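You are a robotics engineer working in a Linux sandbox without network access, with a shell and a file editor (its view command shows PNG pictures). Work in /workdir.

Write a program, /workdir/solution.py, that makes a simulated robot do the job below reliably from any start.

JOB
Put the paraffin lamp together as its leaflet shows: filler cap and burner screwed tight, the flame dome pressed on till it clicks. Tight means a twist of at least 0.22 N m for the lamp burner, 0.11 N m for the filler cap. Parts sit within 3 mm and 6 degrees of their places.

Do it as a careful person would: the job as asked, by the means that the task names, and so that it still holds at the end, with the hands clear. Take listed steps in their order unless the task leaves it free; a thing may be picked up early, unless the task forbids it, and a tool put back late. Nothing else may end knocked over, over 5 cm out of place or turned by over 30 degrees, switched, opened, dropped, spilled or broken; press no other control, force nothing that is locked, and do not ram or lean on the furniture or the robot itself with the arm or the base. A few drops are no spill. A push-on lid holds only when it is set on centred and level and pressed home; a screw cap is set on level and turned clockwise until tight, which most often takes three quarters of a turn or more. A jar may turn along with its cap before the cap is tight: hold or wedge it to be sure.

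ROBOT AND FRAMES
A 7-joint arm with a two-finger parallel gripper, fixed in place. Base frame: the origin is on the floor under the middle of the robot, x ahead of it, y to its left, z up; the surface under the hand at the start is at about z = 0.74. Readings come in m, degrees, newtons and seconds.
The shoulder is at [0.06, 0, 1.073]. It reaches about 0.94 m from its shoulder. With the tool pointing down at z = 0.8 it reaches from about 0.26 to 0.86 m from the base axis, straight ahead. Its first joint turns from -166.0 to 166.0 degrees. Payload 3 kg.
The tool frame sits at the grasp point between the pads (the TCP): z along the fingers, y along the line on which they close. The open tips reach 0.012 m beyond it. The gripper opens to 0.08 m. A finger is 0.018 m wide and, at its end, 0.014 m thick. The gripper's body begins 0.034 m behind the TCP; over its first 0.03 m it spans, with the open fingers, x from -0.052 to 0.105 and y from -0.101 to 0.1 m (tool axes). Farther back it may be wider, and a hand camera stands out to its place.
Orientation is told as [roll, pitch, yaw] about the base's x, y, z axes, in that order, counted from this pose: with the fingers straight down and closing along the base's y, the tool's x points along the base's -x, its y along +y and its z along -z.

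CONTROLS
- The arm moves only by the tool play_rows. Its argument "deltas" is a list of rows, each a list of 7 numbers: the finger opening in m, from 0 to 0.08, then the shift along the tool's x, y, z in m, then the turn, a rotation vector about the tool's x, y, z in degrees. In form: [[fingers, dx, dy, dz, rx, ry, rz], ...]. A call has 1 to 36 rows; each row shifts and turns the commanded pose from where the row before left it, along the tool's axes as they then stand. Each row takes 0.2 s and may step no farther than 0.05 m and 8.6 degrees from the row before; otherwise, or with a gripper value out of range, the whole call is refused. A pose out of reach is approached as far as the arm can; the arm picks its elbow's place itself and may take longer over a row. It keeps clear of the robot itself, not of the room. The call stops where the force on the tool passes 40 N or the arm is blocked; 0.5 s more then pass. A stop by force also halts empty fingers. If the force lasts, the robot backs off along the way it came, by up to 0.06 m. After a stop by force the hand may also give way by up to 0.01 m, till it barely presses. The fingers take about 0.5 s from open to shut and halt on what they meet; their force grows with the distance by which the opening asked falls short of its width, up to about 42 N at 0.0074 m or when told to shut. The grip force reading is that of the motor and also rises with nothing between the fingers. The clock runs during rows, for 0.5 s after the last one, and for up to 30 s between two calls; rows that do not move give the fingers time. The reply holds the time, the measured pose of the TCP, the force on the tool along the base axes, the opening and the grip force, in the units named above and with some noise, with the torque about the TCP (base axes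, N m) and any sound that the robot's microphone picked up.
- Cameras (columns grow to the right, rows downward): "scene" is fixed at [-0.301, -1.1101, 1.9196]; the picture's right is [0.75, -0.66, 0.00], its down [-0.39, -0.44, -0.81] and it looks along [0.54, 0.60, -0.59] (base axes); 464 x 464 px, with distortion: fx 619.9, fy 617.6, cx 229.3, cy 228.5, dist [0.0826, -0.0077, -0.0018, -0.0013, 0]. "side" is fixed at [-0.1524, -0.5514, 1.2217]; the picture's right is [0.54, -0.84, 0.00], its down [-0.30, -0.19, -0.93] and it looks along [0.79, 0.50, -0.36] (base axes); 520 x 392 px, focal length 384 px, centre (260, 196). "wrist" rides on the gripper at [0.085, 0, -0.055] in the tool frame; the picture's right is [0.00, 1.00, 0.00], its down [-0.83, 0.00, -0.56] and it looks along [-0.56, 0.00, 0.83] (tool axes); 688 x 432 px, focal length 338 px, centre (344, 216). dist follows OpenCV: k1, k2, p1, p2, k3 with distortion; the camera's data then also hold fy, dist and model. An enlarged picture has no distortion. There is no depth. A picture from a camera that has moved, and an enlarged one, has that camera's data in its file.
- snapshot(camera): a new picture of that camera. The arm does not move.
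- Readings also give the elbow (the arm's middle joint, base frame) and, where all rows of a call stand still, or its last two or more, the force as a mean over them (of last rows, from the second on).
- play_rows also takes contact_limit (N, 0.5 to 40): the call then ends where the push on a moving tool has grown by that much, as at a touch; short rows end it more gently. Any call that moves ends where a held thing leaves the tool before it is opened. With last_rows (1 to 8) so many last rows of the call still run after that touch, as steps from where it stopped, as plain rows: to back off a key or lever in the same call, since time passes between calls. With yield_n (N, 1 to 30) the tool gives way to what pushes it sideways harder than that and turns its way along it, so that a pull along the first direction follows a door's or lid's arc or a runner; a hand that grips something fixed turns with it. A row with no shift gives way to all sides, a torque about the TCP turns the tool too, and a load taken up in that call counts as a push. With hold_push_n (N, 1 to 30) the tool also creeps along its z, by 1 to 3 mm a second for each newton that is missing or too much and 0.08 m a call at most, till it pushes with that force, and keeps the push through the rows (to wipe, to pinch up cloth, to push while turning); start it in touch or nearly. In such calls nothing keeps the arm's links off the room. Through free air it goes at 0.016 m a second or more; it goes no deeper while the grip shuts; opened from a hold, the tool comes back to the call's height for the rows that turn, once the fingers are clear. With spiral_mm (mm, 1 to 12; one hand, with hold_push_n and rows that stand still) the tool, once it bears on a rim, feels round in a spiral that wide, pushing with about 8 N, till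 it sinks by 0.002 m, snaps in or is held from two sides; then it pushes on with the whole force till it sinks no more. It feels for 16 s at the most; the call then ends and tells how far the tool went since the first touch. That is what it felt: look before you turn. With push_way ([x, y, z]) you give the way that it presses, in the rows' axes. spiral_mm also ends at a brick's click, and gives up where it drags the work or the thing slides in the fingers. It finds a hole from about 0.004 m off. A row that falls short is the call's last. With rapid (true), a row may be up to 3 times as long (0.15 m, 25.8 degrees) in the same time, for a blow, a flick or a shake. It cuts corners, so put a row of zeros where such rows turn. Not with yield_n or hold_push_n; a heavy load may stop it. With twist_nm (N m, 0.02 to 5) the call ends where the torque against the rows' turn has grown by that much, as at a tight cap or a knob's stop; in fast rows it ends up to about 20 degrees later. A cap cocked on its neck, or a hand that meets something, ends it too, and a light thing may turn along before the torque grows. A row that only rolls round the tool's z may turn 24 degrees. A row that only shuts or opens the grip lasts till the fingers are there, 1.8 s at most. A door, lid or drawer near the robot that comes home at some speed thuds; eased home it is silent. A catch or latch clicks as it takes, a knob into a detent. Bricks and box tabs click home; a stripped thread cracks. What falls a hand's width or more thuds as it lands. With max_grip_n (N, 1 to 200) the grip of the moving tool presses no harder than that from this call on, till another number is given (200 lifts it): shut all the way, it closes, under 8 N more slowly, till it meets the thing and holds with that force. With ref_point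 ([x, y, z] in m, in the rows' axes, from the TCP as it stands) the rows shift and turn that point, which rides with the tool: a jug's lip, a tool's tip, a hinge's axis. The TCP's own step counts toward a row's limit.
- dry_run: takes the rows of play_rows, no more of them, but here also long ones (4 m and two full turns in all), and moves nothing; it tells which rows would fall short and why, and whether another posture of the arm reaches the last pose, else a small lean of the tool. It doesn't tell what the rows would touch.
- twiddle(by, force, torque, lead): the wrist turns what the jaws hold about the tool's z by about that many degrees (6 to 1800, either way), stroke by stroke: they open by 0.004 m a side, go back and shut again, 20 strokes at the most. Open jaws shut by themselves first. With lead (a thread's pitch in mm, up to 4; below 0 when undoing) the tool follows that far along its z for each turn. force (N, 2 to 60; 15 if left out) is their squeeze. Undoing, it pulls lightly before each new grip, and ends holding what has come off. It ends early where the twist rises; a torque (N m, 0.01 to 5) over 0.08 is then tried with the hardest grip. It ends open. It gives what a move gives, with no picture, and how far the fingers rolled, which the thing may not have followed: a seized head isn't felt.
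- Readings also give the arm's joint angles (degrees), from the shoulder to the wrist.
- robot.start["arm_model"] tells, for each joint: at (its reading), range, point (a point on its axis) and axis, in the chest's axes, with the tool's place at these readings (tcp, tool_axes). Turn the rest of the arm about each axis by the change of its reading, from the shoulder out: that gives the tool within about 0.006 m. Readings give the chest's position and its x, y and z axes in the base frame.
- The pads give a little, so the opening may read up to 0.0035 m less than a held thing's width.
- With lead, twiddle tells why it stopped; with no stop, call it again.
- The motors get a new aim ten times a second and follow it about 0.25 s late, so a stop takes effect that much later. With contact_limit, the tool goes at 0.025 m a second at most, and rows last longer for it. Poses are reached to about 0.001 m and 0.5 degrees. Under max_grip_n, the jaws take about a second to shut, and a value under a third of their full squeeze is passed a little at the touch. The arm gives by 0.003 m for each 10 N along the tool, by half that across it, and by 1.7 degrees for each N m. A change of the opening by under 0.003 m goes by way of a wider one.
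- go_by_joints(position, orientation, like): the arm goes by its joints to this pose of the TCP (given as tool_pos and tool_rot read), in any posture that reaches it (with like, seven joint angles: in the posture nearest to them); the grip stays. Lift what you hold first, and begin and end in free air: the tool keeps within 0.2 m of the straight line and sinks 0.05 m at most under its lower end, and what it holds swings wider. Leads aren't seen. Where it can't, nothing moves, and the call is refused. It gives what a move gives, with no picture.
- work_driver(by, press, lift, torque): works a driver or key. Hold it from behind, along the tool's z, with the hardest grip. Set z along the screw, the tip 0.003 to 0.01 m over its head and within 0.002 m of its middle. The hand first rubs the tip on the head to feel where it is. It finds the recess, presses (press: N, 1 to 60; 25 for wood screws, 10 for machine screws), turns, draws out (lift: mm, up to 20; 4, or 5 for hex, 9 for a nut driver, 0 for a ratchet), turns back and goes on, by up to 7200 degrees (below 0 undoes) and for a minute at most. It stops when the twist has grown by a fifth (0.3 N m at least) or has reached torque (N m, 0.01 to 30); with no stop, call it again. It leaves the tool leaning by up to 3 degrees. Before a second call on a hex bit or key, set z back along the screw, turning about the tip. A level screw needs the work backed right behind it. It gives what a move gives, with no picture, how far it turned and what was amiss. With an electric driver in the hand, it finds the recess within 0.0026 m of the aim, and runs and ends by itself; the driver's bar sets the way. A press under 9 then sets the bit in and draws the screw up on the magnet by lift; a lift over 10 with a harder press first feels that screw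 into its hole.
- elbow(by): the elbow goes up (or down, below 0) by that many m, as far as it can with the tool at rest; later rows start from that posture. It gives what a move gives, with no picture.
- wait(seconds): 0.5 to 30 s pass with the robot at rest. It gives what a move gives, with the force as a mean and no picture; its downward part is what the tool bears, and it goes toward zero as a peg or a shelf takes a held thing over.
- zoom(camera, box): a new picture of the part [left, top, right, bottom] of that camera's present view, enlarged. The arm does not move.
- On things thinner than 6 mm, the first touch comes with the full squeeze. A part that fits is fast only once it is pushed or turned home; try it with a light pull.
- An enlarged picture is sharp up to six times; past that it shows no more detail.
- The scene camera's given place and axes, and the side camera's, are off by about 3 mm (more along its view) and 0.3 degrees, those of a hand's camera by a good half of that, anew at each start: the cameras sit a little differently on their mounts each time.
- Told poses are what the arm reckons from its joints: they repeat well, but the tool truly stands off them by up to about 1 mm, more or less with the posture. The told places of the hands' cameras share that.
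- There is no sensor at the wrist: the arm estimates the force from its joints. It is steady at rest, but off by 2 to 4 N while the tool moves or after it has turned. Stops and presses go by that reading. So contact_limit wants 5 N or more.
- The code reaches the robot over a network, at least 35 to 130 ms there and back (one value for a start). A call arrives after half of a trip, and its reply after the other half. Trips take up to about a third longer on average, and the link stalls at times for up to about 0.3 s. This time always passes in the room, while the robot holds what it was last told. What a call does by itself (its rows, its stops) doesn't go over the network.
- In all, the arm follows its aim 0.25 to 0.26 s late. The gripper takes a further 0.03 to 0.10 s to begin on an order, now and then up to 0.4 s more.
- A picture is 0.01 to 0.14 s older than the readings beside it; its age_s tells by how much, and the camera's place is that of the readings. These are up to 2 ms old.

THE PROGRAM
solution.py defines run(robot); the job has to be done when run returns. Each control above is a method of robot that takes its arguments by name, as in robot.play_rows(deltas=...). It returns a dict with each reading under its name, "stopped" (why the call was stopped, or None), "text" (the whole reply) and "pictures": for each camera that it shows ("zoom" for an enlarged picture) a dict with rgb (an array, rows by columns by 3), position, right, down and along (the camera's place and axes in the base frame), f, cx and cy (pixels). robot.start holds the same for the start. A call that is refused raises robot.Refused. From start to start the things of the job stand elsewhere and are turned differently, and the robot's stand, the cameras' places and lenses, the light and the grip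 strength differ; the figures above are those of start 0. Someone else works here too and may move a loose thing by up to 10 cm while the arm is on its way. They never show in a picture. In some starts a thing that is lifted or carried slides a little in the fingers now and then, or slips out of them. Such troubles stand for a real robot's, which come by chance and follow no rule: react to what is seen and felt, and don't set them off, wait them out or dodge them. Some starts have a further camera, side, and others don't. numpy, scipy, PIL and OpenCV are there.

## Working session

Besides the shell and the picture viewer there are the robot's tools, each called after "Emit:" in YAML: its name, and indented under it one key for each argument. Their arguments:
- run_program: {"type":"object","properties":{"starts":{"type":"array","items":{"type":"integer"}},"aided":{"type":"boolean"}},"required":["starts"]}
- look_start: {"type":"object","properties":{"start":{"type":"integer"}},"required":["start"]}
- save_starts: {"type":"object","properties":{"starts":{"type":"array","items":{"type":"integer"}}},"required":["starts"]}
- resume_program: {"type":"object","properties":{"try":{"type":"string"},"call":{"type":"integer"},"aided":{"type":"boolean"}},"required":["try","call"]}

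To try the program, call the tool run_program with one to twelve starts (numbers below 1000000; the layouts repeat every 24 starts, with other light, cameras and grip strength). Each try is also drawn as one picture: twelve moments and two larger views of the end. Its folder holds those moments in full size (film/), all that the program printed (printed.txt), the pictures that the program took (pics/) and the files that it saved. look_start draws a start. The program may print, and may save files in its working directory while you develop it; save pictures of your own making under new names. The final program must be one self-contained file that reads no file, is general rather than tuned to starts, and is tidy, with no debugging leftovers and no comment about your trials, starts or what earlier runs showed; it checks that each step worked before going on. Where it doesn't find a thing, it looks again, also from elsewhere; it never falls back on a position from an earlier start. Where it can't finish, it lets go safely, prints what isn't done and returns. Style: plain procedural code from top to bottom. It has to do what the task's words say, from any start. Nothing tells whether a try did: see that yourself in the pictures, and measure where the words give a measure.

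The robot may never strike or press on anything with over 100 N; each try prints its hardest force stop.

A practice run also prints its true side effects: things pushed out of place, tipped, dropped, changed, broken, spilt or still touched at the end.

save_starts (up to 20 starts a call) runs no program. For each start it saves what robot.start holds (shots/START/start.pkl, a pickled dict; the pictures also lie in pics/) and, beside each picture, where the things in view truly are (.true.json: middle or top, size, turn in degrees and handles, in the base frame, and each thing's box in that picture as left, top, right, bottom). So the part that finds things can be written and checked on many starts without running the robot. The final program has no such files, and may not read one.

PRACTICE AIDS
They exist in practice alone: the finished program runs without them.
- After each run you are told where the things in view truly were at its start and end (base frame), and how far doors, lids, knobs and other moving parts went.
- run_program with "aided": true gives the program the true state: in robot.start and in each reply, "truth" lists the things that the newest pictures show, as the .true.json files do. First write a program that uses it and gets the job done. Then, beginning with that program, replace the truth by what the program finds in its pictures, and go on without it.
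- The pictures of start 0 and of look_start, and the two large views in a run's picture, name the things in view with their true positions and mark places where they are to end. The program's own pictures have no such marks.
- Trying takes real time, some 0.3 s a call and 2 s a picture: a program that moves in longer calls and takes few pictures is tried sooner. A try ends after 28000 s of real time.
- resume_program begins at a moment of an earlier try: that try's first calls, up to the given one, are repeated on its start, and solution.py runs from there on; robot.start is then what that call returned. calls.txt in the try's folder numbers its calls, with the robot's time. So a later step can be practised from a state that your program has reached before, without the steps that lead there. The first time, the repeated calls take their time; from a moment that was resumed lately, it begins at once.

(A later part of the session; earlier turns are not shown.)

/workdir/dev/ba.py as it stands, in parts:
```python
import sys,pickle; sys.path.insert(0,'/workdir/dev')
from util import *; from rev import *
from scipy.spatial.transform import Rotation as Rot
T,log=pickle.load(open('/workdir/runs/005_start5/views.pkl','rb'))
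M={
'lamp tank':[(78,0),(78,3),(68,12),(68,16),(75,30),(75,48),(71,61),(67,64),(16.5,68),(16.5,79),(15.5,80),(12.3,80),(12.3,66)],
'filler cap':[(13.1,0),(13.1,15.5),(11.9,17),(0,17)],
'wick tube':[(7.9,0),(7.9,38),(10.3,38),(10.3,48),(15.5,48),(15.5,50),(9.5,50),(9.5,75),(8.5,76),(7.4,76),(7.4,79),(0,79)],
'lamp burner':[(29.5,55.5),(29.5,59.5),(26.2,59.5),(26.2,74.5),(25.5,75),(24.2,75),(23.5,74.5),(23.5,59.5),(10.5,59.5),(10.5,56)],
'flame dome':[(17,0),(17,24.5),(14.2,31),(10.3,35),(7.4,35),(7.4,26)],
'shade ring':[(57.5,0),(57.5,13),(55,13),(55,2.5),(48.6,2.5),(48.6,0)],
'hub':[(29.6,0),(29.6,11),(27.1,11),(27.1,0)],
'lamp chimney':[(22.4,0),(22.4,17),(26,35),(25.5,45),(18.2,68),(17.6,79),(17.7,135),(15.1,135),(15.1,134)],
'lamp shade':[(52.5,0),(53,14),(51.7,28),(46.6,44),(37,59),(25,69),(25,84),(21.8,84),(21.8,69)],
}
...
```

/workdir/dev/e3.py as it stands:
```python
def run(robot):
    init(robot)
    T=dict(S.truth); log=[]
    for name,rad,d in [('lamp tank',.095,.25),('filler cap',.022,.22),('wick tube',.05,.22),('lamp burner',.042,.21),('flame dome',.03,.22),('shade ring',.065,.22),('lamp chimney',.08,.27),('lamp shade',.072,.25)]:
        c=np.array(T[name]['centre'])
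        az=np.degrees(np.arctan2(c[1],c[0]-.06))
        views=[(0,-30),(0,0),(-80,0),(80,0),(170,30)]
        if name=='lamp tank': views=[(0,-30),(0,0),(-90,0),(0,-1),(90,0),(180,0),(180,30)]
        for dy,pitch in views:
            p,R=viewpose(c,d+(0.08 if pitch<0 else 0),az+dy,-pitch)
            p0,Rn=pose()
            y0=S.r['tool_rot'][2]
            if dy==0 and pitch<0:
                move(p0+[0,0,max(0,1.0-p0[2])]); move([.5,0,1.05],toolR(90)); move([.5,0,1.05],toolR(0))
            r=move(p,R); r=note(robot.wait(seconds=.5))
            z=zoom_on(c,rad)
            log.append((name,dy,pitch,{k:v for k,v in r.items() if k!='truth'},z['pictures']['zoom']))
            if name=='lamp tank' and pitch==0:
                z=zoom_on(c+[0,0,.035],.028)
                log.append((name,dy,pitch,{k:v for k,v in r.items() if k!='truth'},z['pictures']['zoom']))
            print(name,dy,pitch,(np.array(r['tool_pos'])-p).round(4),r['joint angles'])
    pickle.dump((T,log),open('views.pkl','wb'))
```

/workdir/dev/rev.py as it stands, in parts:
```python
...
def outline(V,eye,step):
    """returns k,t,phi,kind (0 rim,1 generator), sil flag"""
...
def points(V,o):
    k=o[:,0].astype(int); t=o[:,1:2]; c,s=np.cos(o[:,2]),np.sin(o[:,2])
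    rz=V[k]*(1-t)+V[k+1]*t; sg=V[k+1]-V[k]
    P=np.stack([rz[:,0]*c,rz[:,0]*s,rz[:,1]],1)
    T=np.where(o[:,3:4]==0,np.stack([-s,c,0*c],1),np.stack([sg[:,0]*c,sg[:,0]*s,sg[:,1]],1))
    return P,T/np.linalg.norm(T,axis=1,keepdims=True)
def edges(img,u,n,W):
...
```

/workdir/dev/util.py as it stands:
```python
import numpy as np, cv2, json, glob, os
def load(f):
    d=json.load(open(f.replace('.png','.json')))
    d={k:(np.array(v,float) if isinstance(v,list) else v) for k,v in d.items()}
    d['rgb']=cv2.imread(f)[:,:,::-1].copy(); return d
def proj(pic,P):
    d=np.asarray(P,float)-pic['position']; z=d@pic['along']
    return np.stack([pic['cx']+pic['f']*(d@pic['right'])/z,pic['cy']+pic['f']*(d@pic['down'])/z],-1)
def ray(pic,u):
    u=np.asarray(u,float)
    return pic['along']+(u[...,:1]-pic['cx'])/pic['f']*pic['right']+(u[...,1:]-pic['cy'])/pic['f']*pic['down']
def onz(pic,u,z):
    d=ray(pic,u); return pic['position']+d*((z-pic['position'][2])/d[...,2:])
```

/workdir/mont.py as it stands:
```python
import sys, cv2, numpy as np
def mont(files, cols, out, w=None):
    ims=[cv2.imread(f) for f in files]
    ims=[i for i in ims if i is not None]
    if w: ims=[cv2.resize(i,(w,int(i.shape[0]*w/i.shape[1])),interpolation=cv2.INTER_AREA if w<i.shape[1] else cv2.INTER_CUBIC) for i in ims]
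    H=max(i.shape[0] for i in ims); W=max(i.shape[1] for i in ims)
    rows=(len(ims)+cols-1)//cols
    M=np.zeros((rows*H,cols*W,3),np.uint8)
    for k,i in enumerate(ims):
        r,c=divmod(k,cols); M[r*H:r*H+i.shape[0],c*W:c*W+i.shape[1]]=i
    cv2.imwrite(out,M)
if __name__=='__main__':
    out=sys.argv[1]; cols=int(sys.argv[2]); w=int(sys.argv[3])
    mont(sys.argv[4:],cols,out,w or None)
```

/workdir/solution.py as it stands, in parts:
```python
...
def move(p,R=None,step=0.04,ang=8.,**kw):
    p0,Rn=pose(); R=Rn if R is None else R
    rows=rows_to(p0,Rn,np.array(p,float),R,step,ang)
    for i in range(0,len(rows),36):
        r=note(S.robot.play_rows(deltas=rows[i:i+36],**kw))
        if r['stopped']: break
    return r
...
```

View /workdir/tmp/a.png

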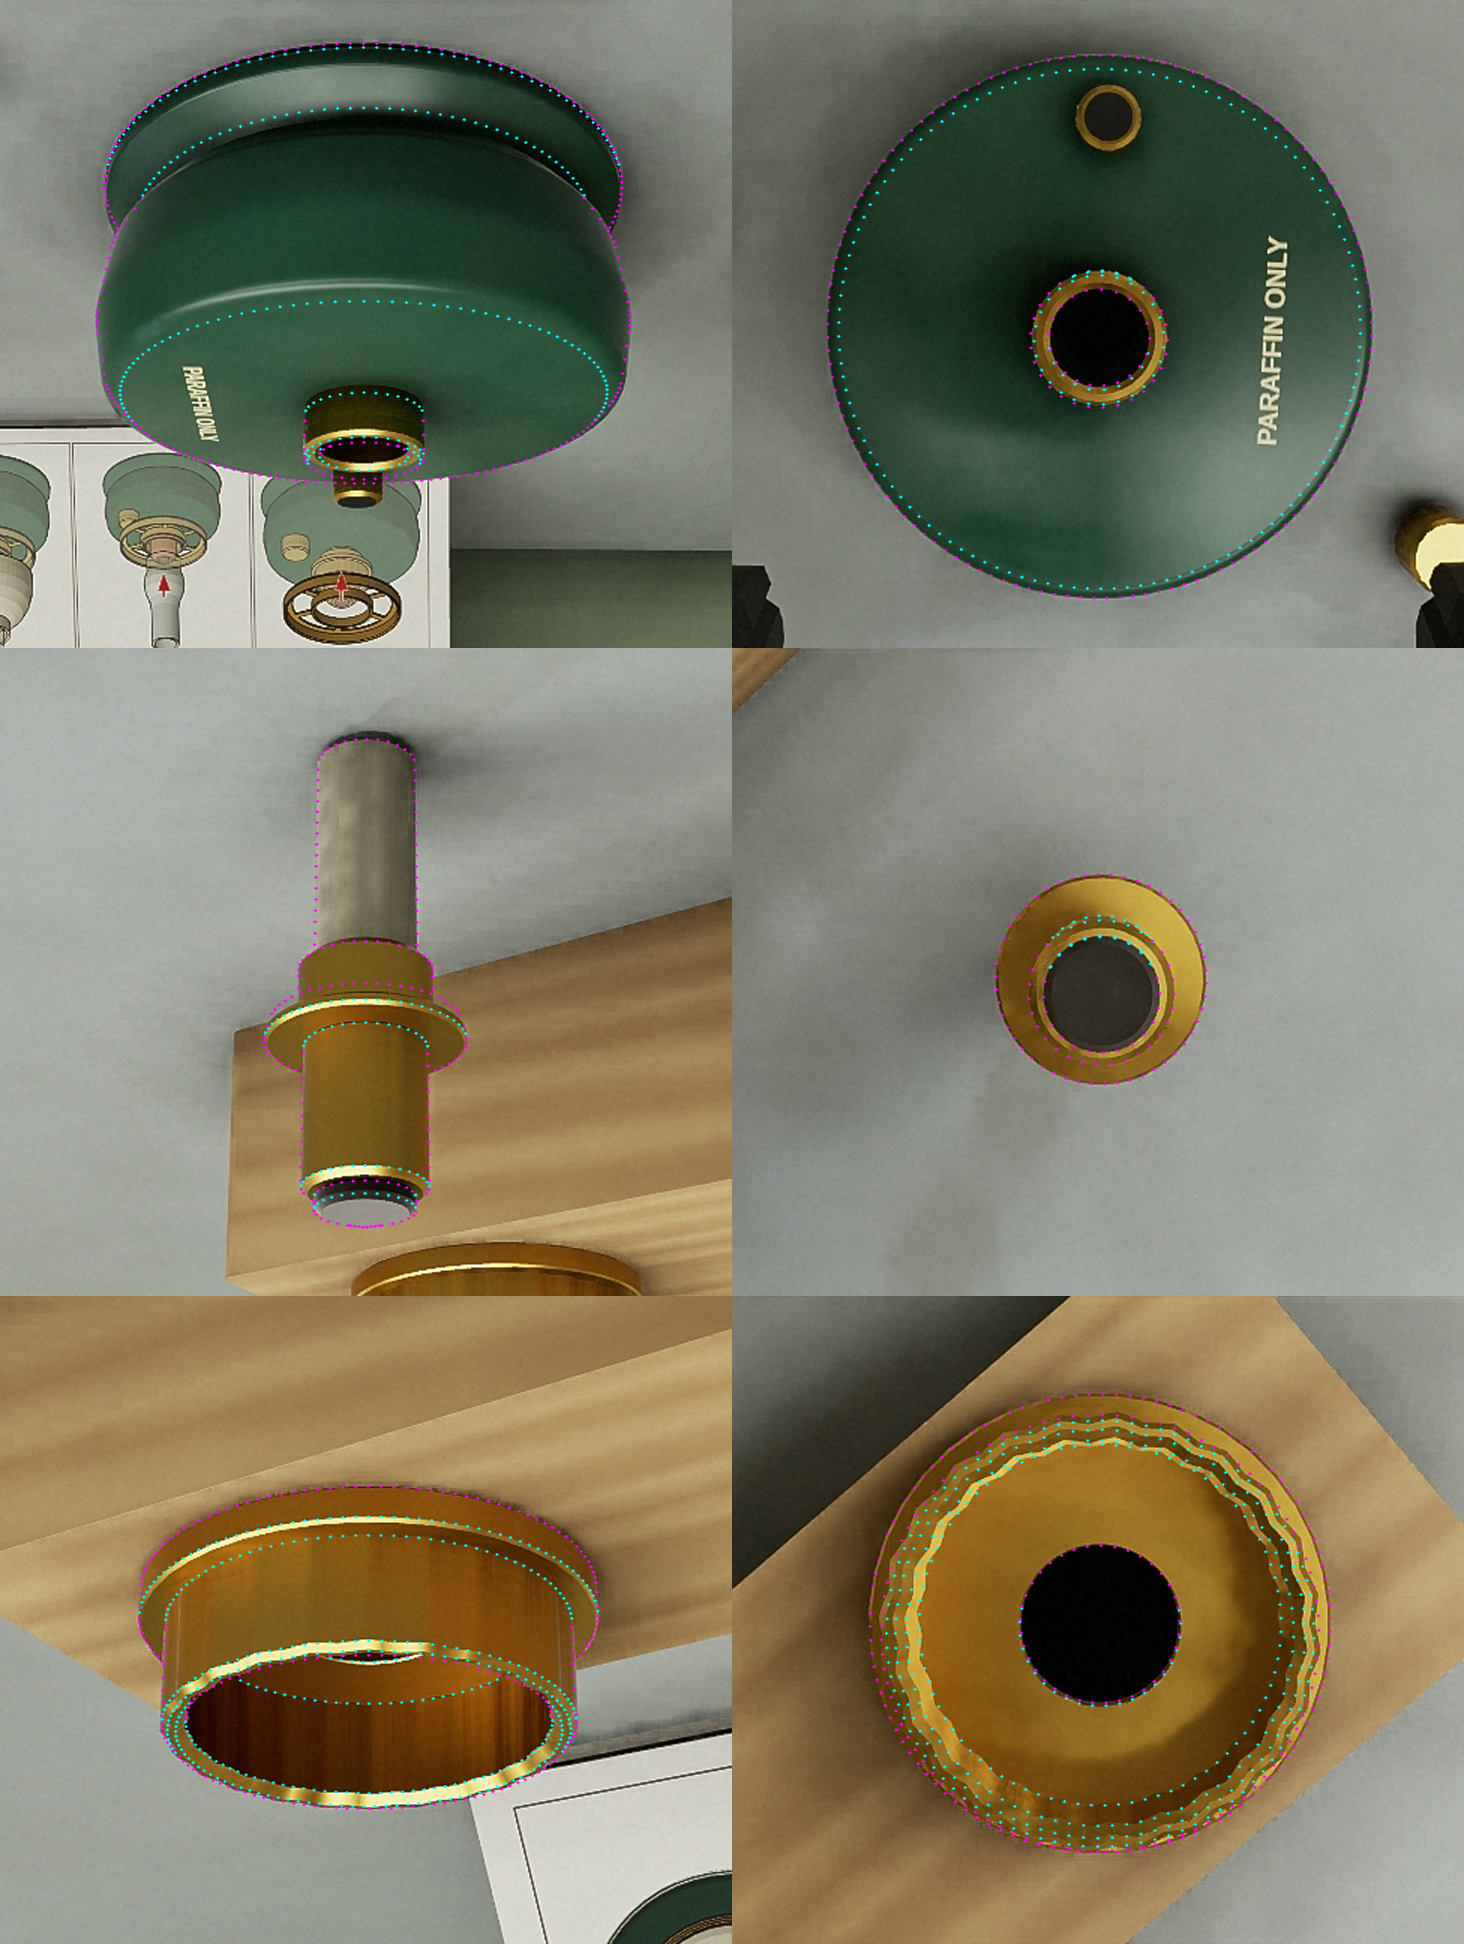

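```bash
cd /workdir; cat > dev/ba2.py <<'EOF'
import sys,pickle; sys.path.insert(0,'/workdir/dev')
from util import *; from rev import *
from scipy.spatial.transform import Rotation as Rot
T,log=pickle.load(open('/workdir/runs/005_start5/views.pkl','rb'))
R0=np.diag([-1.,1.,-1.])
M={
'tank':('lamp tank',[(78,0),(78,4.5),(66,14),(68,18),(74.5,31),(76,48),(72,63),(67.5,67),(16.5,69),(16.5,78.8),(15.4,80),(12.3,80),(12.3,66)]),
'spout':('lamp tank',[(8,67),(8,76),(7,77),(6.2,77),(0,77)]),
'cap':('filler cap',[(13.2,0),(13.2,15.4),(11.8,17),(0,17)]),
'wick':('wick tube',[(7.9,0),(7.9,39),(10.4,39),(10.4,49),(15.4,49),(15.4,51),(9.5,51.5),(9.5,74),(8.5,75),(7.5,75),(7.5,78),(0,78)]),
'burner':('lamp burner',[(29.5,55.5),(29.5,59.6),(26.2,60),(26.2,74.2),(25.4,75),(24.3,75),(23.3,74),(23.3,60),(10.4,60),(10.4,56)]),
'dome':('flame dome',[(17.2,0),(17.2,25),(14.8,31),(10.4,35),(7.3,35),(7.3,26)]),
'ring':('shade ring',[(57.3,0),(57.3,12.5),(54.6,12.5),(54.6,2.5),(48.5,2.5),(48.5,0)]),
'hub':('shade ring',[(29.6,0),(29.6,10.8),(27.2,10.8),(27.2,0)]),
'chimney':('lamp chimney',[(22.5,0),(22.5,17),(26.2,34),(26.1,43),(18.8,68),(17.9,79),(17.9,134.5),(15,134.5),(15,134)]),
'shade':('lamp shade',[(53.3,0),(53.3,13.5),(52.3,27),(48,42),(36.3,59.5),(25.2,68),(25.2,84),(22.2,84),(22.2,68)]),
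}
V={k:np.array(v[1],float)/1000 for k,v in M.items()}; V0={k:v.copy() for k,v in V.items()}
C={k:np.array([*T[v[0]]['centre'][:2],.74]) for k,v in M.items()}; C['spout']+=[.055,.001,0]
idx={};N=7
for k in M: idx[k]=N; N+=2+V[k].size
vi=N; N+=3*len(log)
cal=np.zeros(7); off=np.zeros((len(log),3))
imgs=[cv2.GaussianBlur(l[4]['rgb'].astype('f'),(0,0),.7) for l in log]
def fixed(i):
    R=Rot.from_euler('xyz',log[i][3]['tool_rot'],degrees=True).as_matrix()@R0
    D=Rot.from_rotvec(R@cal[3:6]).as_matrix(); p=dict(log[i][4])
    p['position']=p['position']+R@cal[:3]+off[i]
    for a in('right','down','along'): p[a]=D@p[a]
    return p,R
for it,(Wmm,free) in enumerate([(3,0),(2.5,0),(2,0),(1.5,0),(1.2,0),(1,0),(1.5,1),(1,1),(.8,1),(.6,1),(.5,1),(.4,1),(.4,1)]):
    H=np.zeros((N,N)); b=np.zeros(N); st={}
    for i,l in enumerate(log):
        pic,R=fixed(i)
        for name in M:
            if M[name][0]!=l[0]: continue
            v=V[name]; c=C[name]+[0,0,cal[6]]
            px=np.linalg.norm(pic['position']-c-[0,0,v[:,1].mean()])/pic['f']
            o=outline(v,pic['position']-c,px*4)
            if it<3: o=o[o[:,4]==1]
            P,Tn=points(v,o); P=P+c
            u=proj(pic,P); t=proj(pic,P+1e-4*Tn)-u; t/=np.linalg.norm(t,axis=1,keepdims=True); n=np.stack([-t[:,1],t[:,0]],1)
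            m=(u>3).all(1)&(u<[685,429]).all(1); o,P,u,n=o[m],P[m],u[m],n[m]
            if len(P)<10: continue
            W=max(2,round(Wmm/1000/px)); d,g=edges(imgs[i],u-.5,n,W)
            G=np.stack([((proj(pic,P+1e-5*e)-u)*n).sum(1)/1e-5 for e in np.eye(3)],1)
            J=np.zeros((len(P),N)); j=idx[name]; J[:,j:j+2]=G[:,:2]; J[:,6]=G[:,2]
            J[:,:3]=-G@R; J[:,3:6]=-np.cross(P-pic['position'],G)@R; J[:,vi+3*i:vi+3*i+3]=-G
            k=o[:,0].astype(int); gr=G[:,0]*np.cos(o[:,2])+G[:,1]*np.sin(o[:,2]); r=np.arange(len(P))
            for kk,w in((k,1-o[:,1]),(k+1,o[:,1])): J[r,j+2+2*kk]+=w*gr; J[r,j+3+2*kk]+=w*G[:,2]
            w=np.clip(g/8,0,1)**2/(1+(d/(.4*W))**2)*(px/1e-4*.2)**2
            H+=J.T@(J*w[:,None]); b+=J.T@(w*d); st.setdefault(name,[]).append(round(float(np.median(np.abs(d[g>4]))*px*1000),2))
    pw=np.zeros(N); cur=np.zeros(N); pw[:3]=1/.002; pw[3:6]=1/.004; pw[6]=1/.001; cur[:7]=cal; pw[vi:]=1/.0003; cur[vi:]=off.ravel()
    for k in M:
        j=idx[k]; pw[j:j+2]=10; pw[j+2:j+2+V[k].size]=1/.001 if free else 1e7; cur[j+2:j+2+V[k].size]=(V[k]-V0[k]).ravel()
        if k not in('spout',): pw[j+3]=1e7
    x=np.linalg.solve(H+np.diag(pw**2),b-pw**2*cur)
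    cal+=x[:7]; off+=x[vi:].reshape(-1,3)
    for k in M: j=idx[k]; C[k][:2]+=x[j:j+2]; V[k]+=x[j+2:j+2+V[k].size].reshape(-1,2)
print('cal',(cal[:3]*1000).round(2),np.degrees(cal[3:6]).round(3),cal[6]*1000,'off rms',(off.std(0)*1000).round(2))
for k in M:
    print(k,[(round(float(a),1),round(float(b),1)) for a,b in V[k]*1000],((C[k][:2]-T[M[k][0]]['centre'][:2])*1000).round(1),st[k])
def draw(i,names):
    pic,_=fixed(i); im=cv2.resize(pic['rgb'][:,:,::-1],None,fx=1.5,fy=1.5,interpolation=cv2.INTER_CUBIC)
    for k in names:
        c=C[k]+[0,0,cal[6]]; o=outline(V[k],pic['position']-c,np.linalg.norm(pic['position']-c)/pic['f']*7)
        for u,s in zip(proj(pic,points(V[k],o)[0]+c),o[:,4]): cv2.circle(im,(int(round(u[0]*12-4)),int(round(u[1]*12-4))),7,(255,0,255) if s else (255,255,0),-1,cv2.LINE_AA,3)
    return im[:,150:-150]
cv2.imwrite('/workdir/tmp/a.png',np.hstack([draw(0,['tank','spout']),draw(2,['tank'])]))
EOF
python3 dev/ba2.py
```

```text
cal [ 0.85 -0.16 -0.9 ] [-0.132  0.158 -0.035] -0.8510887001150921 off rms [0.12 0.13 0.15]
tank [(77.8, 0.0), (78.1, 1.5), (66.2, 14.2), (68.7, 17.8), (74.2, 26.8), (76.5, 44.6), (73.1, 63.2), (69.1, 67.3), (16.7, 66.1), (16.7, 78.9), (15.7, 80.2), (12.4, 78.5), (13.9, 64.6)] [0.4 0.1] [0.16, 0.11, 0.03, 0.13, 0.04, 0.12, 0.11, 0.03, 0.15, 0.04, 0.08]
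spout [(7.8, 66.3), (8.0, 75.8), (6.6, 77.1), (6.2, 77.0), (0.0, 77.0)] [55.3  0.7] [0.17, 0.05, 0.08, 0.12, 0.04, 0.1, 0.17, 0.16]
cap [(13.3, 0.0), (13.3, 15.2), (11.8, 16.7), (0.0, 17.0)] [1.1 0.1] [0.06, 0.09, 0.09, 0.09, 0.09]
wick [(8.0, 0.0), (8.0, 39.0), (10.4, 39.2), (10.4, 49.0), (15.4, 50.3), (15.5, 51.3), (9.5, 52.3), (9.5, 74.8), (8.5, 75.9), (7.2, 73.8), (7.5, 77.8), (0.0, 78.0)] [0.9 0.3] [0.04, 0.03, 0.04, 0.03, 0.02]
burner [(29.8, 55.5), (29.7, 59.5), (26.4, 60.3), (26.3, 74.2), (25.6, 75.1), (24.6, 75.1), (23.4, 73.6), (23.4, 60.2), (10.4, 59.9), (10.5, 55.9)] [0.3 0.2] [0.1, 0.13, 0.13, 0.12, 0.16]
dome [(17.4, -0.0), (17.5, 24.8), (14.9, 31.1), (10.5, 35.0), (7.4, 35.0), (7.9, 25.8)] [0.5 0.3] [0.02, 0.01, 0.01, 0.02, 0.01]
ring [(57.8, -0.0), (57.8, 12.3), (55.0, 11.5), (55.0, 2.1), (49.0, 2.0), (48.8, 0.0)] [1.1 0.3] [0.06, 0.06, 0.08, 0.06, 0.07]
hub [(30.1, 0.0), (29.7, 10.7), (27.5, 10.3), (27.4, 0.7)] [1.1 0.4] [0.07, 0.06, 0.06, 0.06, 0.06]
chimney [(22.8, 0.0), (22.5, 16.9), (26.3, 33.2), (26.4, 42.2), (19.4, 67.8), (18.0, 79.0), (18.0, 135.0), (15.1, 134.9), (15.1, 134.9)] [ 1.1 -0.3] [0.06, 0.05, 0.06, 0.06, 0.05]
shade [(53.8, 0.0), (53.8, 13.3), (52.9, 26.1), (48.6, 41.8), (36.3, 59.9), (25.4, 68.0), (25.5, 84.0), (22.3, 84.0), (22.4, 67.9)] [0.7 0. ] [0.03, 0.03, 0.03, 0.03, 0.03]
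```

View /workdir/tmp/a.png

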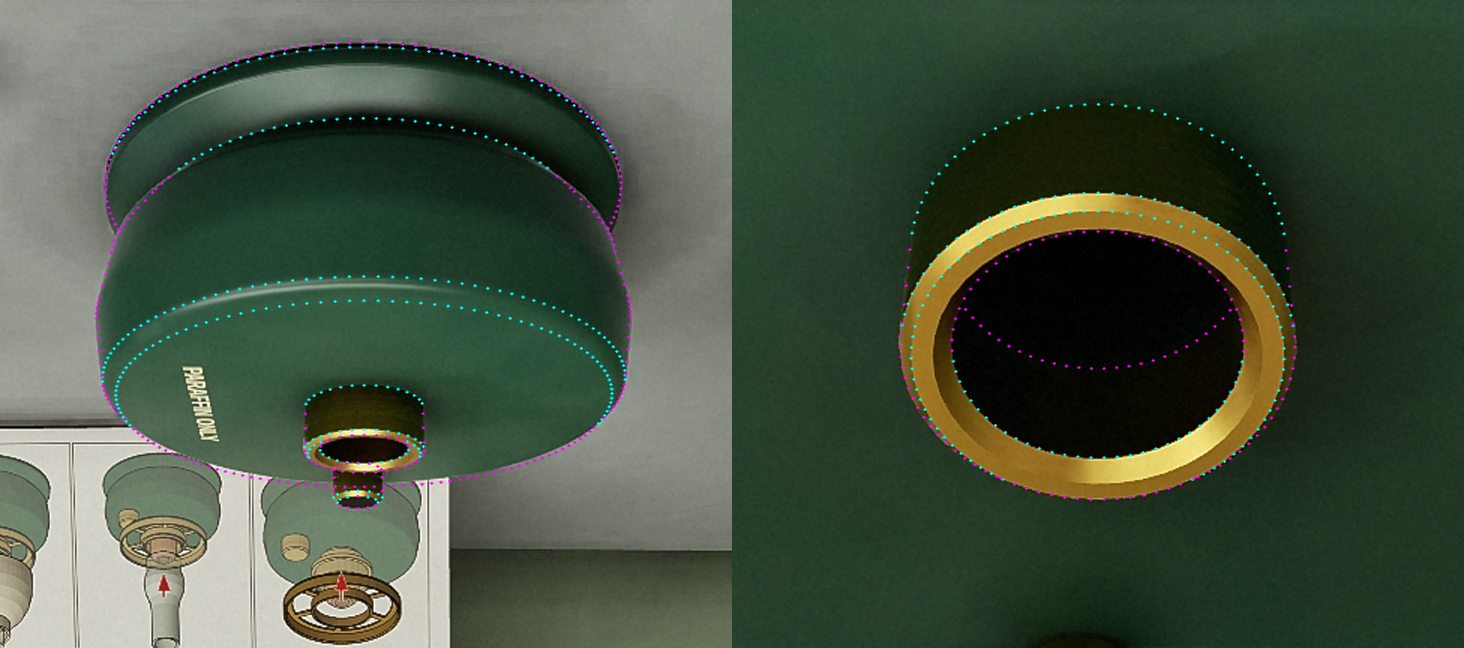

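```bash
cd /workdir
cat > dev/p1_arm.py <<'EOF'


# ---------------------------------------------------------------- arm geometry

def turn(vector):
    return Rotation.from_rotvec(vector).as_matrix()


def tool_axes(yaw, pitch=0.0):
    """Tool axes for a heading and a lean; a positive lean raises the hand camera."""
    return Rotation.from_euler("yz", [pitch, yaw], degrees=True).as_matrix() @ DOWN


def chain(angles):
    """Joint places, joint axes, TCP and tool axes for each row of joint angles."""
    model = state["model"]
    change = np.radians(np.atleast_2d(angles) - model["at"])
    R = np.tile(np.eye(3), (len(change), 1, 1))
    shift = np.tile(state["chest"], (len(change), 1))
    places, axes = [], []
    for j in range(7):
        places.append(R @ model["point"][j] + shift)
        axes.append(R @ model["axis"][j])
        step = turn(axes[j] * change[:, j:j + 1])
        shift = np.einsum("nij,nj->ni", step, shift - places[j]) + places[j]
        R = step @ R
    return np.stack(places, 1), np.stack(axes, 1), R @ model["tcp"] + shift, R @ model["tool_axes"].T


def bearing(p):
    """Direction of places from the shoulder, in degrees."""
    d = np.asarray(p)[..., :2] - state["shoulder"][:2]
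    return np.degrees(np.arctan2(d[..., 1], d[..., 0]))


def solve(p, R, seed=None):
    """Joint angles for rows of tool poses, and whether each is reached with room to spare.

    Without a seed the arm is kept upright; with one it stays near that posture."""
    p, R = np.reshape(p, (-1, 3)), np.reshape(R, (-1, 3, 3))
    low, high = state["model"]["range"].T
    low, high = np.maximum(low + 6, [-100, -90, -90, 38, -150, -30, -360]), np.minimum(high - 6, 360)
    if seed is None:
        seed = np.tile([0.0, 10, 0, 110, 0, 55, 0], (len(p), 1))
        seed[:, 0] = bearing(p)
        yaw = np.degrees(np.arctan2(-R[:, 0, 1], R[:, 1, 1]))
        seed[:, 6] = (seed[:, 0] - yaw + 225) % 360 - 225
    q = np.clip(np.broadcast_to(seed, (len(p), 7)), low, high)
    home = q.copy()
    for step in range(45):
        places, axes, tcp, now = chain(q)
        miss = np.hstack([p - tcp, 0.3 * Rotation.from_matrix(R @ now.transpose(0, 2, 1)).as_rotvec()])
        J = np.concatenate([np.cross(axes, tcp[:, None] - places), 0.3 * axes], 2)
        inverse = J @ np.linalg.inv(J.transpose(0, 2, 1) @ J + 1e-4 * np.eye(6))
        wish = 0.15 * (home - q) * [0, 0, 1, 0, 0.3, 0, 0]
        wish += np.maximum(low + 10 - q, 0) - np.maximum(q - high + 10, 0)
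        wish = np.radians(wish) * (step < 35)
        change = wish + np.einsum("nij,nj->ni", inverse, miss - np.einsum("nji,nj->ni", J, wish))
        change *= np.minimum(1, 0.3 / (np.abs(change).max(1, keepdims=True) + 1e-9))
        q = np.clip(q + np.degrees(change), low, high)
    return q, np.linalg.norm(miss, axis=1) < 5e-4


# ---------------------------------------------------------------- moving

def call(name, **arguments):
    reply = getattr(state["robot"], name)(**arguments)
    if "tool_pos" in reply:
        state["reading"] = reply
    return reply


def tool():
    reading = state["reading"]
    return np.array(reading["tool_pos"]), Rotation.from_euler("xyz", reading["tool_rot"], degrees=True).as_matrix() @ DOWN


def joints():
    return np.array(state["reading"]["joint angles"], float)


def glide(p, R=None, step=0.02, **options):
    """Move the tool along a straight line, in rows of at most `step`; tells why it stopped, if it did."""
    start, now = tool()
    swing = np.zeros(3) if R is None else Rotation.from_matrix(now.T @ R).as_rotvec()
    count = int(max(1, np.ceil(np.linalg.norm(p - start) / step), np.ceil(np.degrees(np.linalg.norm(swing)) / 6)))
    rows = [[state["opening"], *((p - start) / count @ now @ turn(swing * k / count)), *np.degrees(swing / count)]
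            for k in range(count)]
    for first in range(0, count, 36):
        stopped = call("play_rows", deltas=np.array(rows[first:first + 36]).tolist(), **options)["stopped"]
        if stopped:
            return stopped
    return None


def settle(p, R):
    """Take out the small lag that is left after a move."""
    for _ in range(4):
        at, now = tool()
        swing = Rotation.from_matrix(now.T @ R).as_rotvec()
        if np.linalg.norm(p - at) < 0.0003 and np.linalg.norm(swing[:2]) < 0.0035:
            return
        glide(at + 0.7 * (p - at), now @ turn(0.7 * swing))


def set_fingers(opening, **options):
    state["opening"] = opening
    return call("play_rows", deltas=[[opening, 0, 0, 0, 0, 0, 0]] * 2, **options)


def jump(q):
    """Go by the joints to the posture q."""
    _, _, p, R = chain(q)
    angles = Rotation.from_matrix(R[0] @ DOWN).as_euler("xyz", degrees=True)
    return call("go_by_joints", position=p[0].tolist(), orientation=angles.tolist(), like=q.tolist())
EOF
cat > dev/p0_head.py <<'EOF'
import cv2
import numpy as np
from scipy.spatial.transform import Rotation

TABLE = 0.74
UP = np.array([0.0, 0.0, 1.0])
DOWN = np.diag([-1.0, 1.0, -1.0])

state = {}
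EOF
cat > dev/exp_base.py <<'EOF'
import pickle
TRUTH={}
_call=call
def call(name,**a):
    r=_call(name,**a)
    for t in r.get('truth') or []: TRUTH[t['name']]=t
    return r
def begin(robot):
    import os
    state.update(robot=robot,reading=robot.start,opening=0.08 if robot.start['width']>0.078 else 0.0,chest=np.array(robot.start['chest position']))
    m=robot.start.get('arm_model')
    state['model']={k:np.array(v,float) for k,v in m.items()}
    state['shoulder']=state['model']['point'][0]+state['chest']
    for t in robot.start.get('truth') or []: TRUTH[t['name']]=t
def say(tag=''):
    r=state['reading']
    print(tag,'t',r.get('clock'),'p',r.get('tool_pos'),r.get('tool_rot'),'F',r.get('mean force',r.get('force')),'T',r.get('wrist_torque'),'w',r.get('width'),r.get('finger_force'),r.get('stopped'), {k:v for k,v in r.items() if k not in('clock','tool_pos','tool_rot','force','mean force','wrist_torque','width','finger_force','stopped','text','pictures','truth','joint angles','elbow','chest position','chest axes','arm_model',"joints allow a turn about the tool's z of")})
def hop(p,R):
    q,ok=solve(p,R)
    if not ok[0]: print('IK fail',p)
    jump(q[0]); settle(np.array(p),R)
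def zoom_fixed(cam,P,rad):
    c=state['robot'].start['pictures'][cam]; H,W=c['rgb'].shape[:2]; d=P-c['position']
    u=np.array([c['cx']+c['f']*(d@c['right'])/(d@c['along']),c['cy']+c['f']*(d@c['down'])/(d@c['along'])])
    h=c['f']*rad/np.linalg.norm(d); w=h*W/H; u=np.clip(u,[w,h],[W-w,H-h])
    return call('zoom',camera=cam,box=[int(u[0]-w),int(u[1]-h),int(u[0]+w),int(u[1]+h)])
EOF
cat > dev/e4.py <<'EOF'
def at(name,z): return np.array([*TRUTH[name]['centre'][:2],TABLE+z])
def pick(name,z,w,yaw,pitch=0):
    R=tool_axes(yaw,pitch); p=at(name,z)
    hop(p+0.12*UP,R); set_fingers(w); glide(p+.03*UP,R); settle(p+.03*UP,R); glide(p,step=.005); set_fingers(0.); say('grip '+name)
    call('snapshot',camera='wrist')
    glide(p+.14*UP); say('lifted')
def run(robot):
    begin(robot)
    set_fingers(0.)
    p=np.array([.45,-.05,.80]); hop(p,tool_axes(0)); glide(p-.042*UP); say('above'); glide(p-.06*UP,step=.0005,contact_limit=5); say('touch'); call('wait',seconds=1); say()
    glide(p+.15*UP)
    tank=at('lamp tank',0); a=np.radians(TRUTH['lamp tank']['yaw']); spout=tank+.055*np.array([np.cos(a),np.sin(a),0])
    pick('filler cap',.016,.045,-90)
    R=tool_axes(-90); p=spout+(.077+.016+.01)*UP
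    hop(p+.06*UP,R); glide(p,R); settle(p,R); say('over'); call('snapshot',camera='wrist')
    glide(p-.025*UP,step=.001,contact_limit=5); say('down'); call('wait',seconds=1); say()
    zoom_fixed('side',spout+.085*UP,.04)
    glide(tool()[0]+.03*UP); glide(tool()[0]+.05*UP)
    R=tool_axes(190); hop(p+.06*UP,R); glide(p,R); settle(p,R)
    glide(p-.025*UP,step=.001,contact_limit=5); say('down')
    for k in range(9):
        call('play_rows',deltas=[[0,0,0,0,0,0,8]]*4,hold_push_n=8,twist_nm=0.2); say('turn')
        if state['reading']['stopped']: break
    zoom_fixed('side',spout+.085*UP,.04)
    set_fingers(.04); glide(tool()[0]+.08*UP); call('snapshot',camera='wrist'); print(TRUTH['filler cap'])
EOF
cat dev/p0_head.py dev/p1_arm.py dev/exp_base.py dev/e4.py > solution.py
```

```text
(no output)
```

Emit:
run_program:
  starts: [5]
  aided: true

```text
start 5: the program ran to its end; ended at 80 s after 59 calls; force stops 0; side effects: none; picture: runs/006_start5/film.png
truly, at the start (base frame, m): lamp tank middle [0.673, 0.029, 0.78], turned 1.0 degrees; wick tube middle [0.57, -0.257, 0.78], turned 51.0 degrees; shade ring middle [0.472, 0.142, 0.746], turned 143.0 degrees; lamp chimney middle [0.686, 0.182, 0.807], turned 99.0 degrees; lamp shade middle [0.739, 0.387, 0.782], turned -171.0 degrees; filler cap middle [0.6, -0.091, 0.749], turned -82.0 degrees; lamp burner middle [0.687, -0.285, 0.799], turned -84.0 degrees; flame dome middle [0.53, -0.1, 0.757], turned 71.0 degrees
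truly, at the end (base frame, m): lamp tank middle [0.673, 0.029, 0.78], turned 1.0 degrees; wick tube middle [0.57, -0.257, 0.78], turned 51.0 degrees; shade ring middle [0.472, 0.142, 0.746], turned 143.0 degrees; lamp chimney middle [0.686, 0.182, 0.807], turned 99.0 degrees; lamp shade middle [0.739, 0.387, 0.782], turned -171.0 degrees; filler cap middle [0.728, 0.03, 0.821], turned -91.0 degrees; lamp burner middle [0.687, -0.285, 0.799], turned -84.0 degrees; flame dome middle [0.53, -0.1, 0.757], turned 71.0 degrees; lamp leaflet middle [0.953, -0.129, 0.873], turned -87.0 degrees; wooden wick holder middle [0.682, -0.245, 0.768], turned -84.0 degrees
0.0] F [-0.43, 0.36, -0.01] T [-0.01, -0.06, -0.19] w 0.0258 27.1 None {}
lifted t 31.6 p [0.5993, -0.0901, 0.8952] [0.0, -0.1, -90.0] F [-0.4, -0.5, -3.0] T [0.12, -0.03, -0.18] w 0.0259 27.0 None {}
over t 37.9 p [0.7282, 0.0304, 0.8427] [0.0, 0.4, -89.7] F [-0.2, 0.6, -1.4] T [-0.04, -0.13, -0.11] w 0.0259 27.6 None {}
down t 41.5 p [0.7281, 0.0306, 0.83] [0.0, 0.4, -89.7] F [0.0, -0.3, 0.7] T [0.08, 0.12, 0.01] w 0.0259 27.1 stopped in row 14: the force on the tool changed by as much as was asked; the commanded pose now lies on the row's line, as far along as the tool got {'stopped in row 14': "the force on the tool changed by as much as was asked; the commanded pose now lies on the row's line, as far along as the tool got"}
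 t 43.1 p [0.7281, 0.0306, 0.83] [0.0, 0.4, -89.7] F [-0.08, -0.15, 0.65] T [0.07, 0.1, 0.01] w 0.0259 26.8 None {}
down t 63.9 p [0.7289, 0.0296, 0.83] [0.2, -0.2, -169.9] F [1.9, -1.5, 2.1] T [0.16, 0.14, 0.19] w 0.0259 27.2 stopped in row 14: the force on the tool changed by as much as was asked; the commanded pose now lies on the row's line, as far along as the tool got {'stopped in row 14': "the force on the tool changed by as much as was asked; the commanded pose now lies on the row's line, as far along as the tool got"}
turn t 65.3 p [0.7288, 0.0294, 0.8298] [0.2, -0.1, 157.9] F [-0.3, -1.9, 8.1] T [0.07, 0.08, 0.12] w 0.0259 27.3 None {}
turn t 66.7 p [0.7287, 0.0292, 0.8296] [0.0, 0.0, 125.9] F [-2.1, -1.7, 9.2] T [-0.03, 0.02, 0.08] w 0.0259 27.2 None {}
turn t 68.0 p [0.7284, 0.0288, 0.8292] [-0.1, 0.0, 93.9] F [0.3, -1.7, 8.1] T [0.06, 0.15, 0.17] w 0.0259 26.8 None {}
turn t 69.4 p [0.7282, 0.0288, 0.8291] [-0.1, -0.1, 62.0] F [0.4, -1.3, 6.2] T [0.08, 0.11, 0.08] w 0.0259 26.8 None {}
turn t 70.8 p [0.728, 0.029, 0.8289] [-0.1, -0.1, 30.0] F [-2.9, 0.4, 8.2] T [-0.07, 0.06, 0.08] w 0.0259 27.1 None {}
turn t 72.2 p [0.7279, 0.0293, 0.8287] [-0.1, -0.2, -2.3] F [-3.2, 2.1, 7.4] T [-0.08, 0.04, 0.07] w 0.0259 27.5 None {}
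turn t 73.6 p [0.728, 0.0296, 0.8286] [0.0, -0.2, -34.0] F [-5.1, 1.6, 8.1] T [-0.04, -0.17, -0.02] w 0.0259 26.9 None {}
turn t 75.4 p [0.7282, 0.0298, 0.8285] [0.0, -0.3, -66.0] F [-3.5, 3.6, 6.9] T [-0.22, -0.08, 0.0] w 0.0259 27.1 None {}
turn t 76.8 p [0.7285, 0.0298, 0.8283] [0.0, -0.2, -98.3] F [-3.5, 2.1, 7.1] T [-0.07, -0.22, -0.06] w 0.0259 27.1 None {}
{'name': 'filler cap', 'centre': [0.728, 0.03, 0.821], 'size': [0.027, 0.027, 0.017], 'yaw': -91.0, 'tilt': 0, 'foot_top_z': [0.812, 0.829]}
```

```bash
cd /workdir; head -5 runs/006_start5/printed.txt | cut -c1-200; ls runs/006_start5/pics/*.png | xargs -n1 basename | tr '\n' ' '; python3 mont.py tmp/a.png 3 500 $(ls runs/006_start5/pics/*.png | tail -n +4)
```

```text
above t 7.9 p [0.4509, -0.05, 0.7576] [0.0, 0.1, -0.1] F [-1.0, 0.7, 1.2] T [-0.1, -0.21, 0.11] w 0.0 20.8 None {}
touch t 11.8 p [0.4503, -0.0501, 0.7525] [0.0, 0.0, -0.1] F [0.8, 1.1, -2.9] T [-0.13, 0.01, -0.08] w 0.0 20.6 stopped in row 17: the force on the tool changed by as much as was asked; the commanded p
 t 13.4 p [0.4504, -0.0501, 0.7522] [0.0, 0.0, -0.1] F [0.59, 1.27, -2.66] T [-0.17, 0.01, -0.1] w 0.0 20.4 None {}
grip filler cap t 29.5 p [0.6004, -0.0909, 0.7566] [-0.2, 0.2, -90.0] F [-0.43, 0.36, -0.01] T [-0.01, -0.06, -0.19] w 0.0258 27.1 None {}
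lifted t 31.6 p [0.5993, -0.0901, 0.8952] [0.0, -0.1, -90.0] F [-0.4, -0.5, -3.0] T [0.12, -0.03, -0.18] w 0.0259 27.0 None {}
000_scene.png 000_side.png 000_wrist.png 026_wrist.png 036_wrist.png 040_zoom.png 068_zoom.png 071_wrist.png 
```

View /workdir/tmp/a.png

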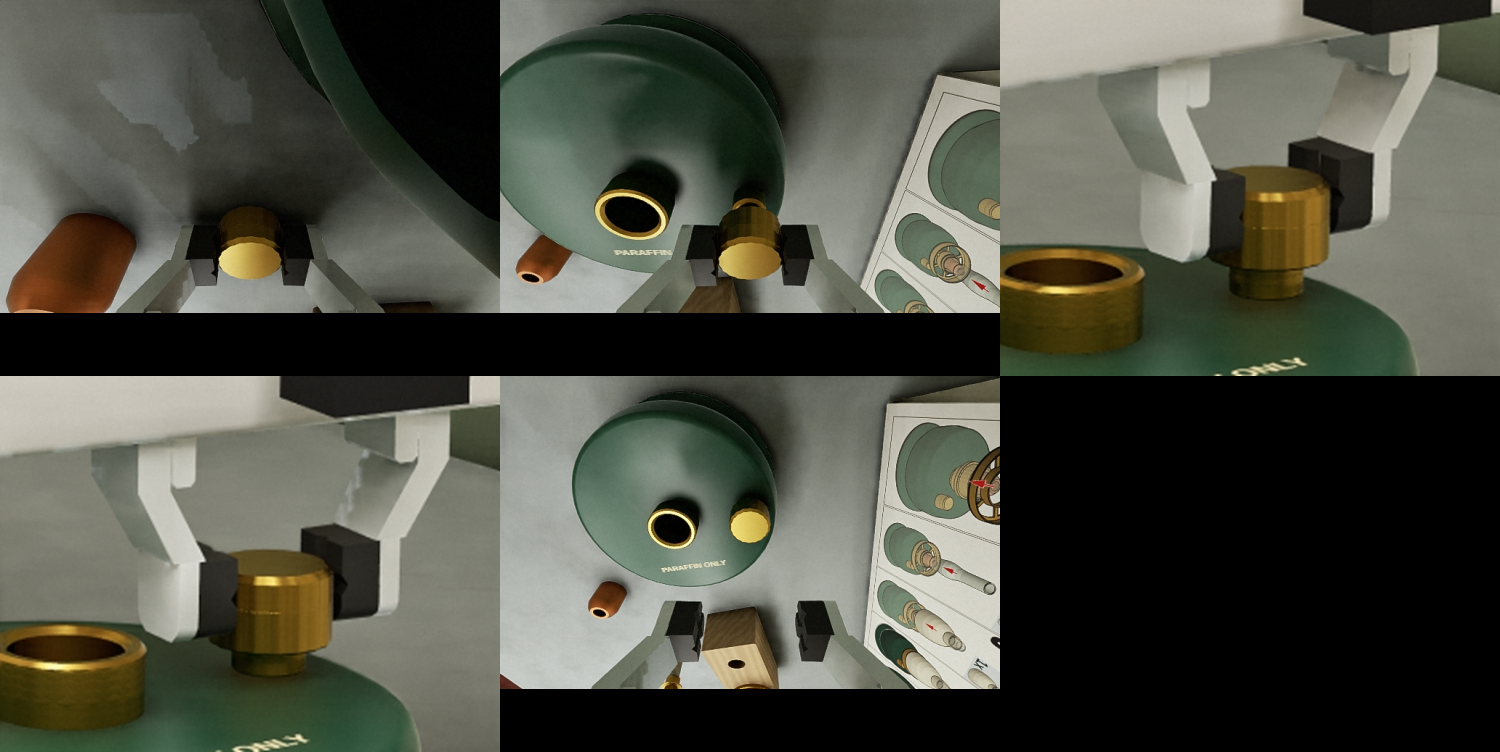

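```bash
cd /workdir; cat > dev/e4.py <<'EOF'
def at(name,z): return np.array([*TRUTH[name]['centre'][:2],TABLE+z])
def pick(name,z,w,yaw,pitch=0):
    R=tool_axes(yaw,pitch); p=at(name,z)
    hop(p+0.12*UP,R); set_fingers(w); glide(p+.03*UP,R); settle(p+.03*UP,R); glide(p,step=.005); set_fingers(0.); say('grip '+name)
    glide(p+.14*UP); say('lifted')
def say(tag=''):
    r=state['reading']
    print(tag,r.get('tool_pos'),r.get('tool_rot'),'F',r.get('mean force',r.get('force')),'Tz',r.get('wrist_torque')[2],'w',r.get('width'),(r.get('stopped') or '')[:60], {k:v for k,v in r.items() if k not in('clock','tool_pos','tool_rot','force','mean force','wrist_torque','width','finger_force','stopped','text','pictures','truth','joint angles','elbow','chest position','chest axes','arm_model',"joints allow a turn about the tool's z of") and not k.startswith('stopped')} or '')
def screw(w,tw,y0=190):
    for s in range(4):
        for k in range(6):
            call('play_rows',deltas=[[0,0,0,0,0,0,8]]*6,hold_push_n=10,twist_nm=tw); say('turn')
            if state['reading']['stopped']: return
        set_fingers(w); p=tool()[0]; glide(p,tool_axes(30)); glide(p,tool_axes(120)); glide(p,tool_axes(y0)); settle(p,tool_axes(y0)); set_fingers(0.)
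def down(p,R,depth):
    hop(p+.05*UP,R); glide(p,R); settle(p,R)
    glide(p-depth*UP,step=.0015,contact_limit=7); say('down'); 
def show(name):
    p=np.array([.5,-.15,1.0]); hop(p,tool_axes(60,60)); zoom_fixed('side',p,.045); hop(p,tool_axes(0))
def run(robot):
    begin(robot)
    tank=at('lamp tank',0); a=np.radians(TRUTH['lamp tank']['yaw']); spout=tank+.055*np.array([np.cos(a),np.sin(a),0])
    pick('filler cap',.013,.045,0)
    down(spout+(.077+.013+.005)*UP,tool_axes(190),.02)
    screw(.04,.2)
    call('wait',seconds=1); say('rest')
    for k in range(3):
        call('play_rows',deltas=[[0,0,0,0,0,0,2]]*2,hold_push_n=10); say('more')
    set_fingers(.04); glide(tool()[0]+.1*UP); call('snapshot',camera='wrist'); print(TRUTH['filler cap'])
    pick('wick tube',.068,.045,0)
    down(tank+(.080+.068+.005)*UP,tool_axes(0),.06); zoom_fixed('side',tank+.1*UP,.05)
    set_fingers(.04); glide(tool()[0]+.1*UP); call('snapshot',camera='wrist'); print(TRUTH['wick tube'])
    pick('lamp burner',.072,.07,0)
    p=np.array([.5,-.15,1.0]); hop(p,tool_axes(240,50)); zoom_fixed('side',p,.05); hop(p,tool_axes(190))
    down(tank+(.110+.028+.005)*UP,tool_axes(190),.06); zoom_fixed('side',tank+.1*UP,.05)
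    screw(.07,.35)
    call('wait',seconds=1); say('rest')
    set_fingers(.07); glide(tool()[0]+.1*UP); call('snapshot',camera='wrist'); print(TRUTH['lamp burner'],TRUTH['lamp tank'])
    pick('flame dome',.027,.055,0)
    p=np.array([.5,-.15,1.0]); hop(p,tool_axes(240,80)); zoom_fixed('side',p,.04); hop(p,tool_axes(0))
    down(tank+(.110+.027+.005)*UP,tool_axes(0),.04); zoom_fixed('side',tank+.1*UP,.05)
    for k in range(8):
        glide(tool()[0]-.0015*UP,step=.0005); say('press')
        if state['reading']['force'][2]>28: break
    set_fingers(.05); glide(tool()[0]+.1*UP); call('snapshot',camera='wrist'); print(TRUTH['flame dome'])
    zoom_fixed('side',tank+.1*UP,.05)
EOF
cat dev/p0_head.py dev/p1_arm.py dev/exp_base.py dev/e4.py > solution.py
```

```text
(no output)
```

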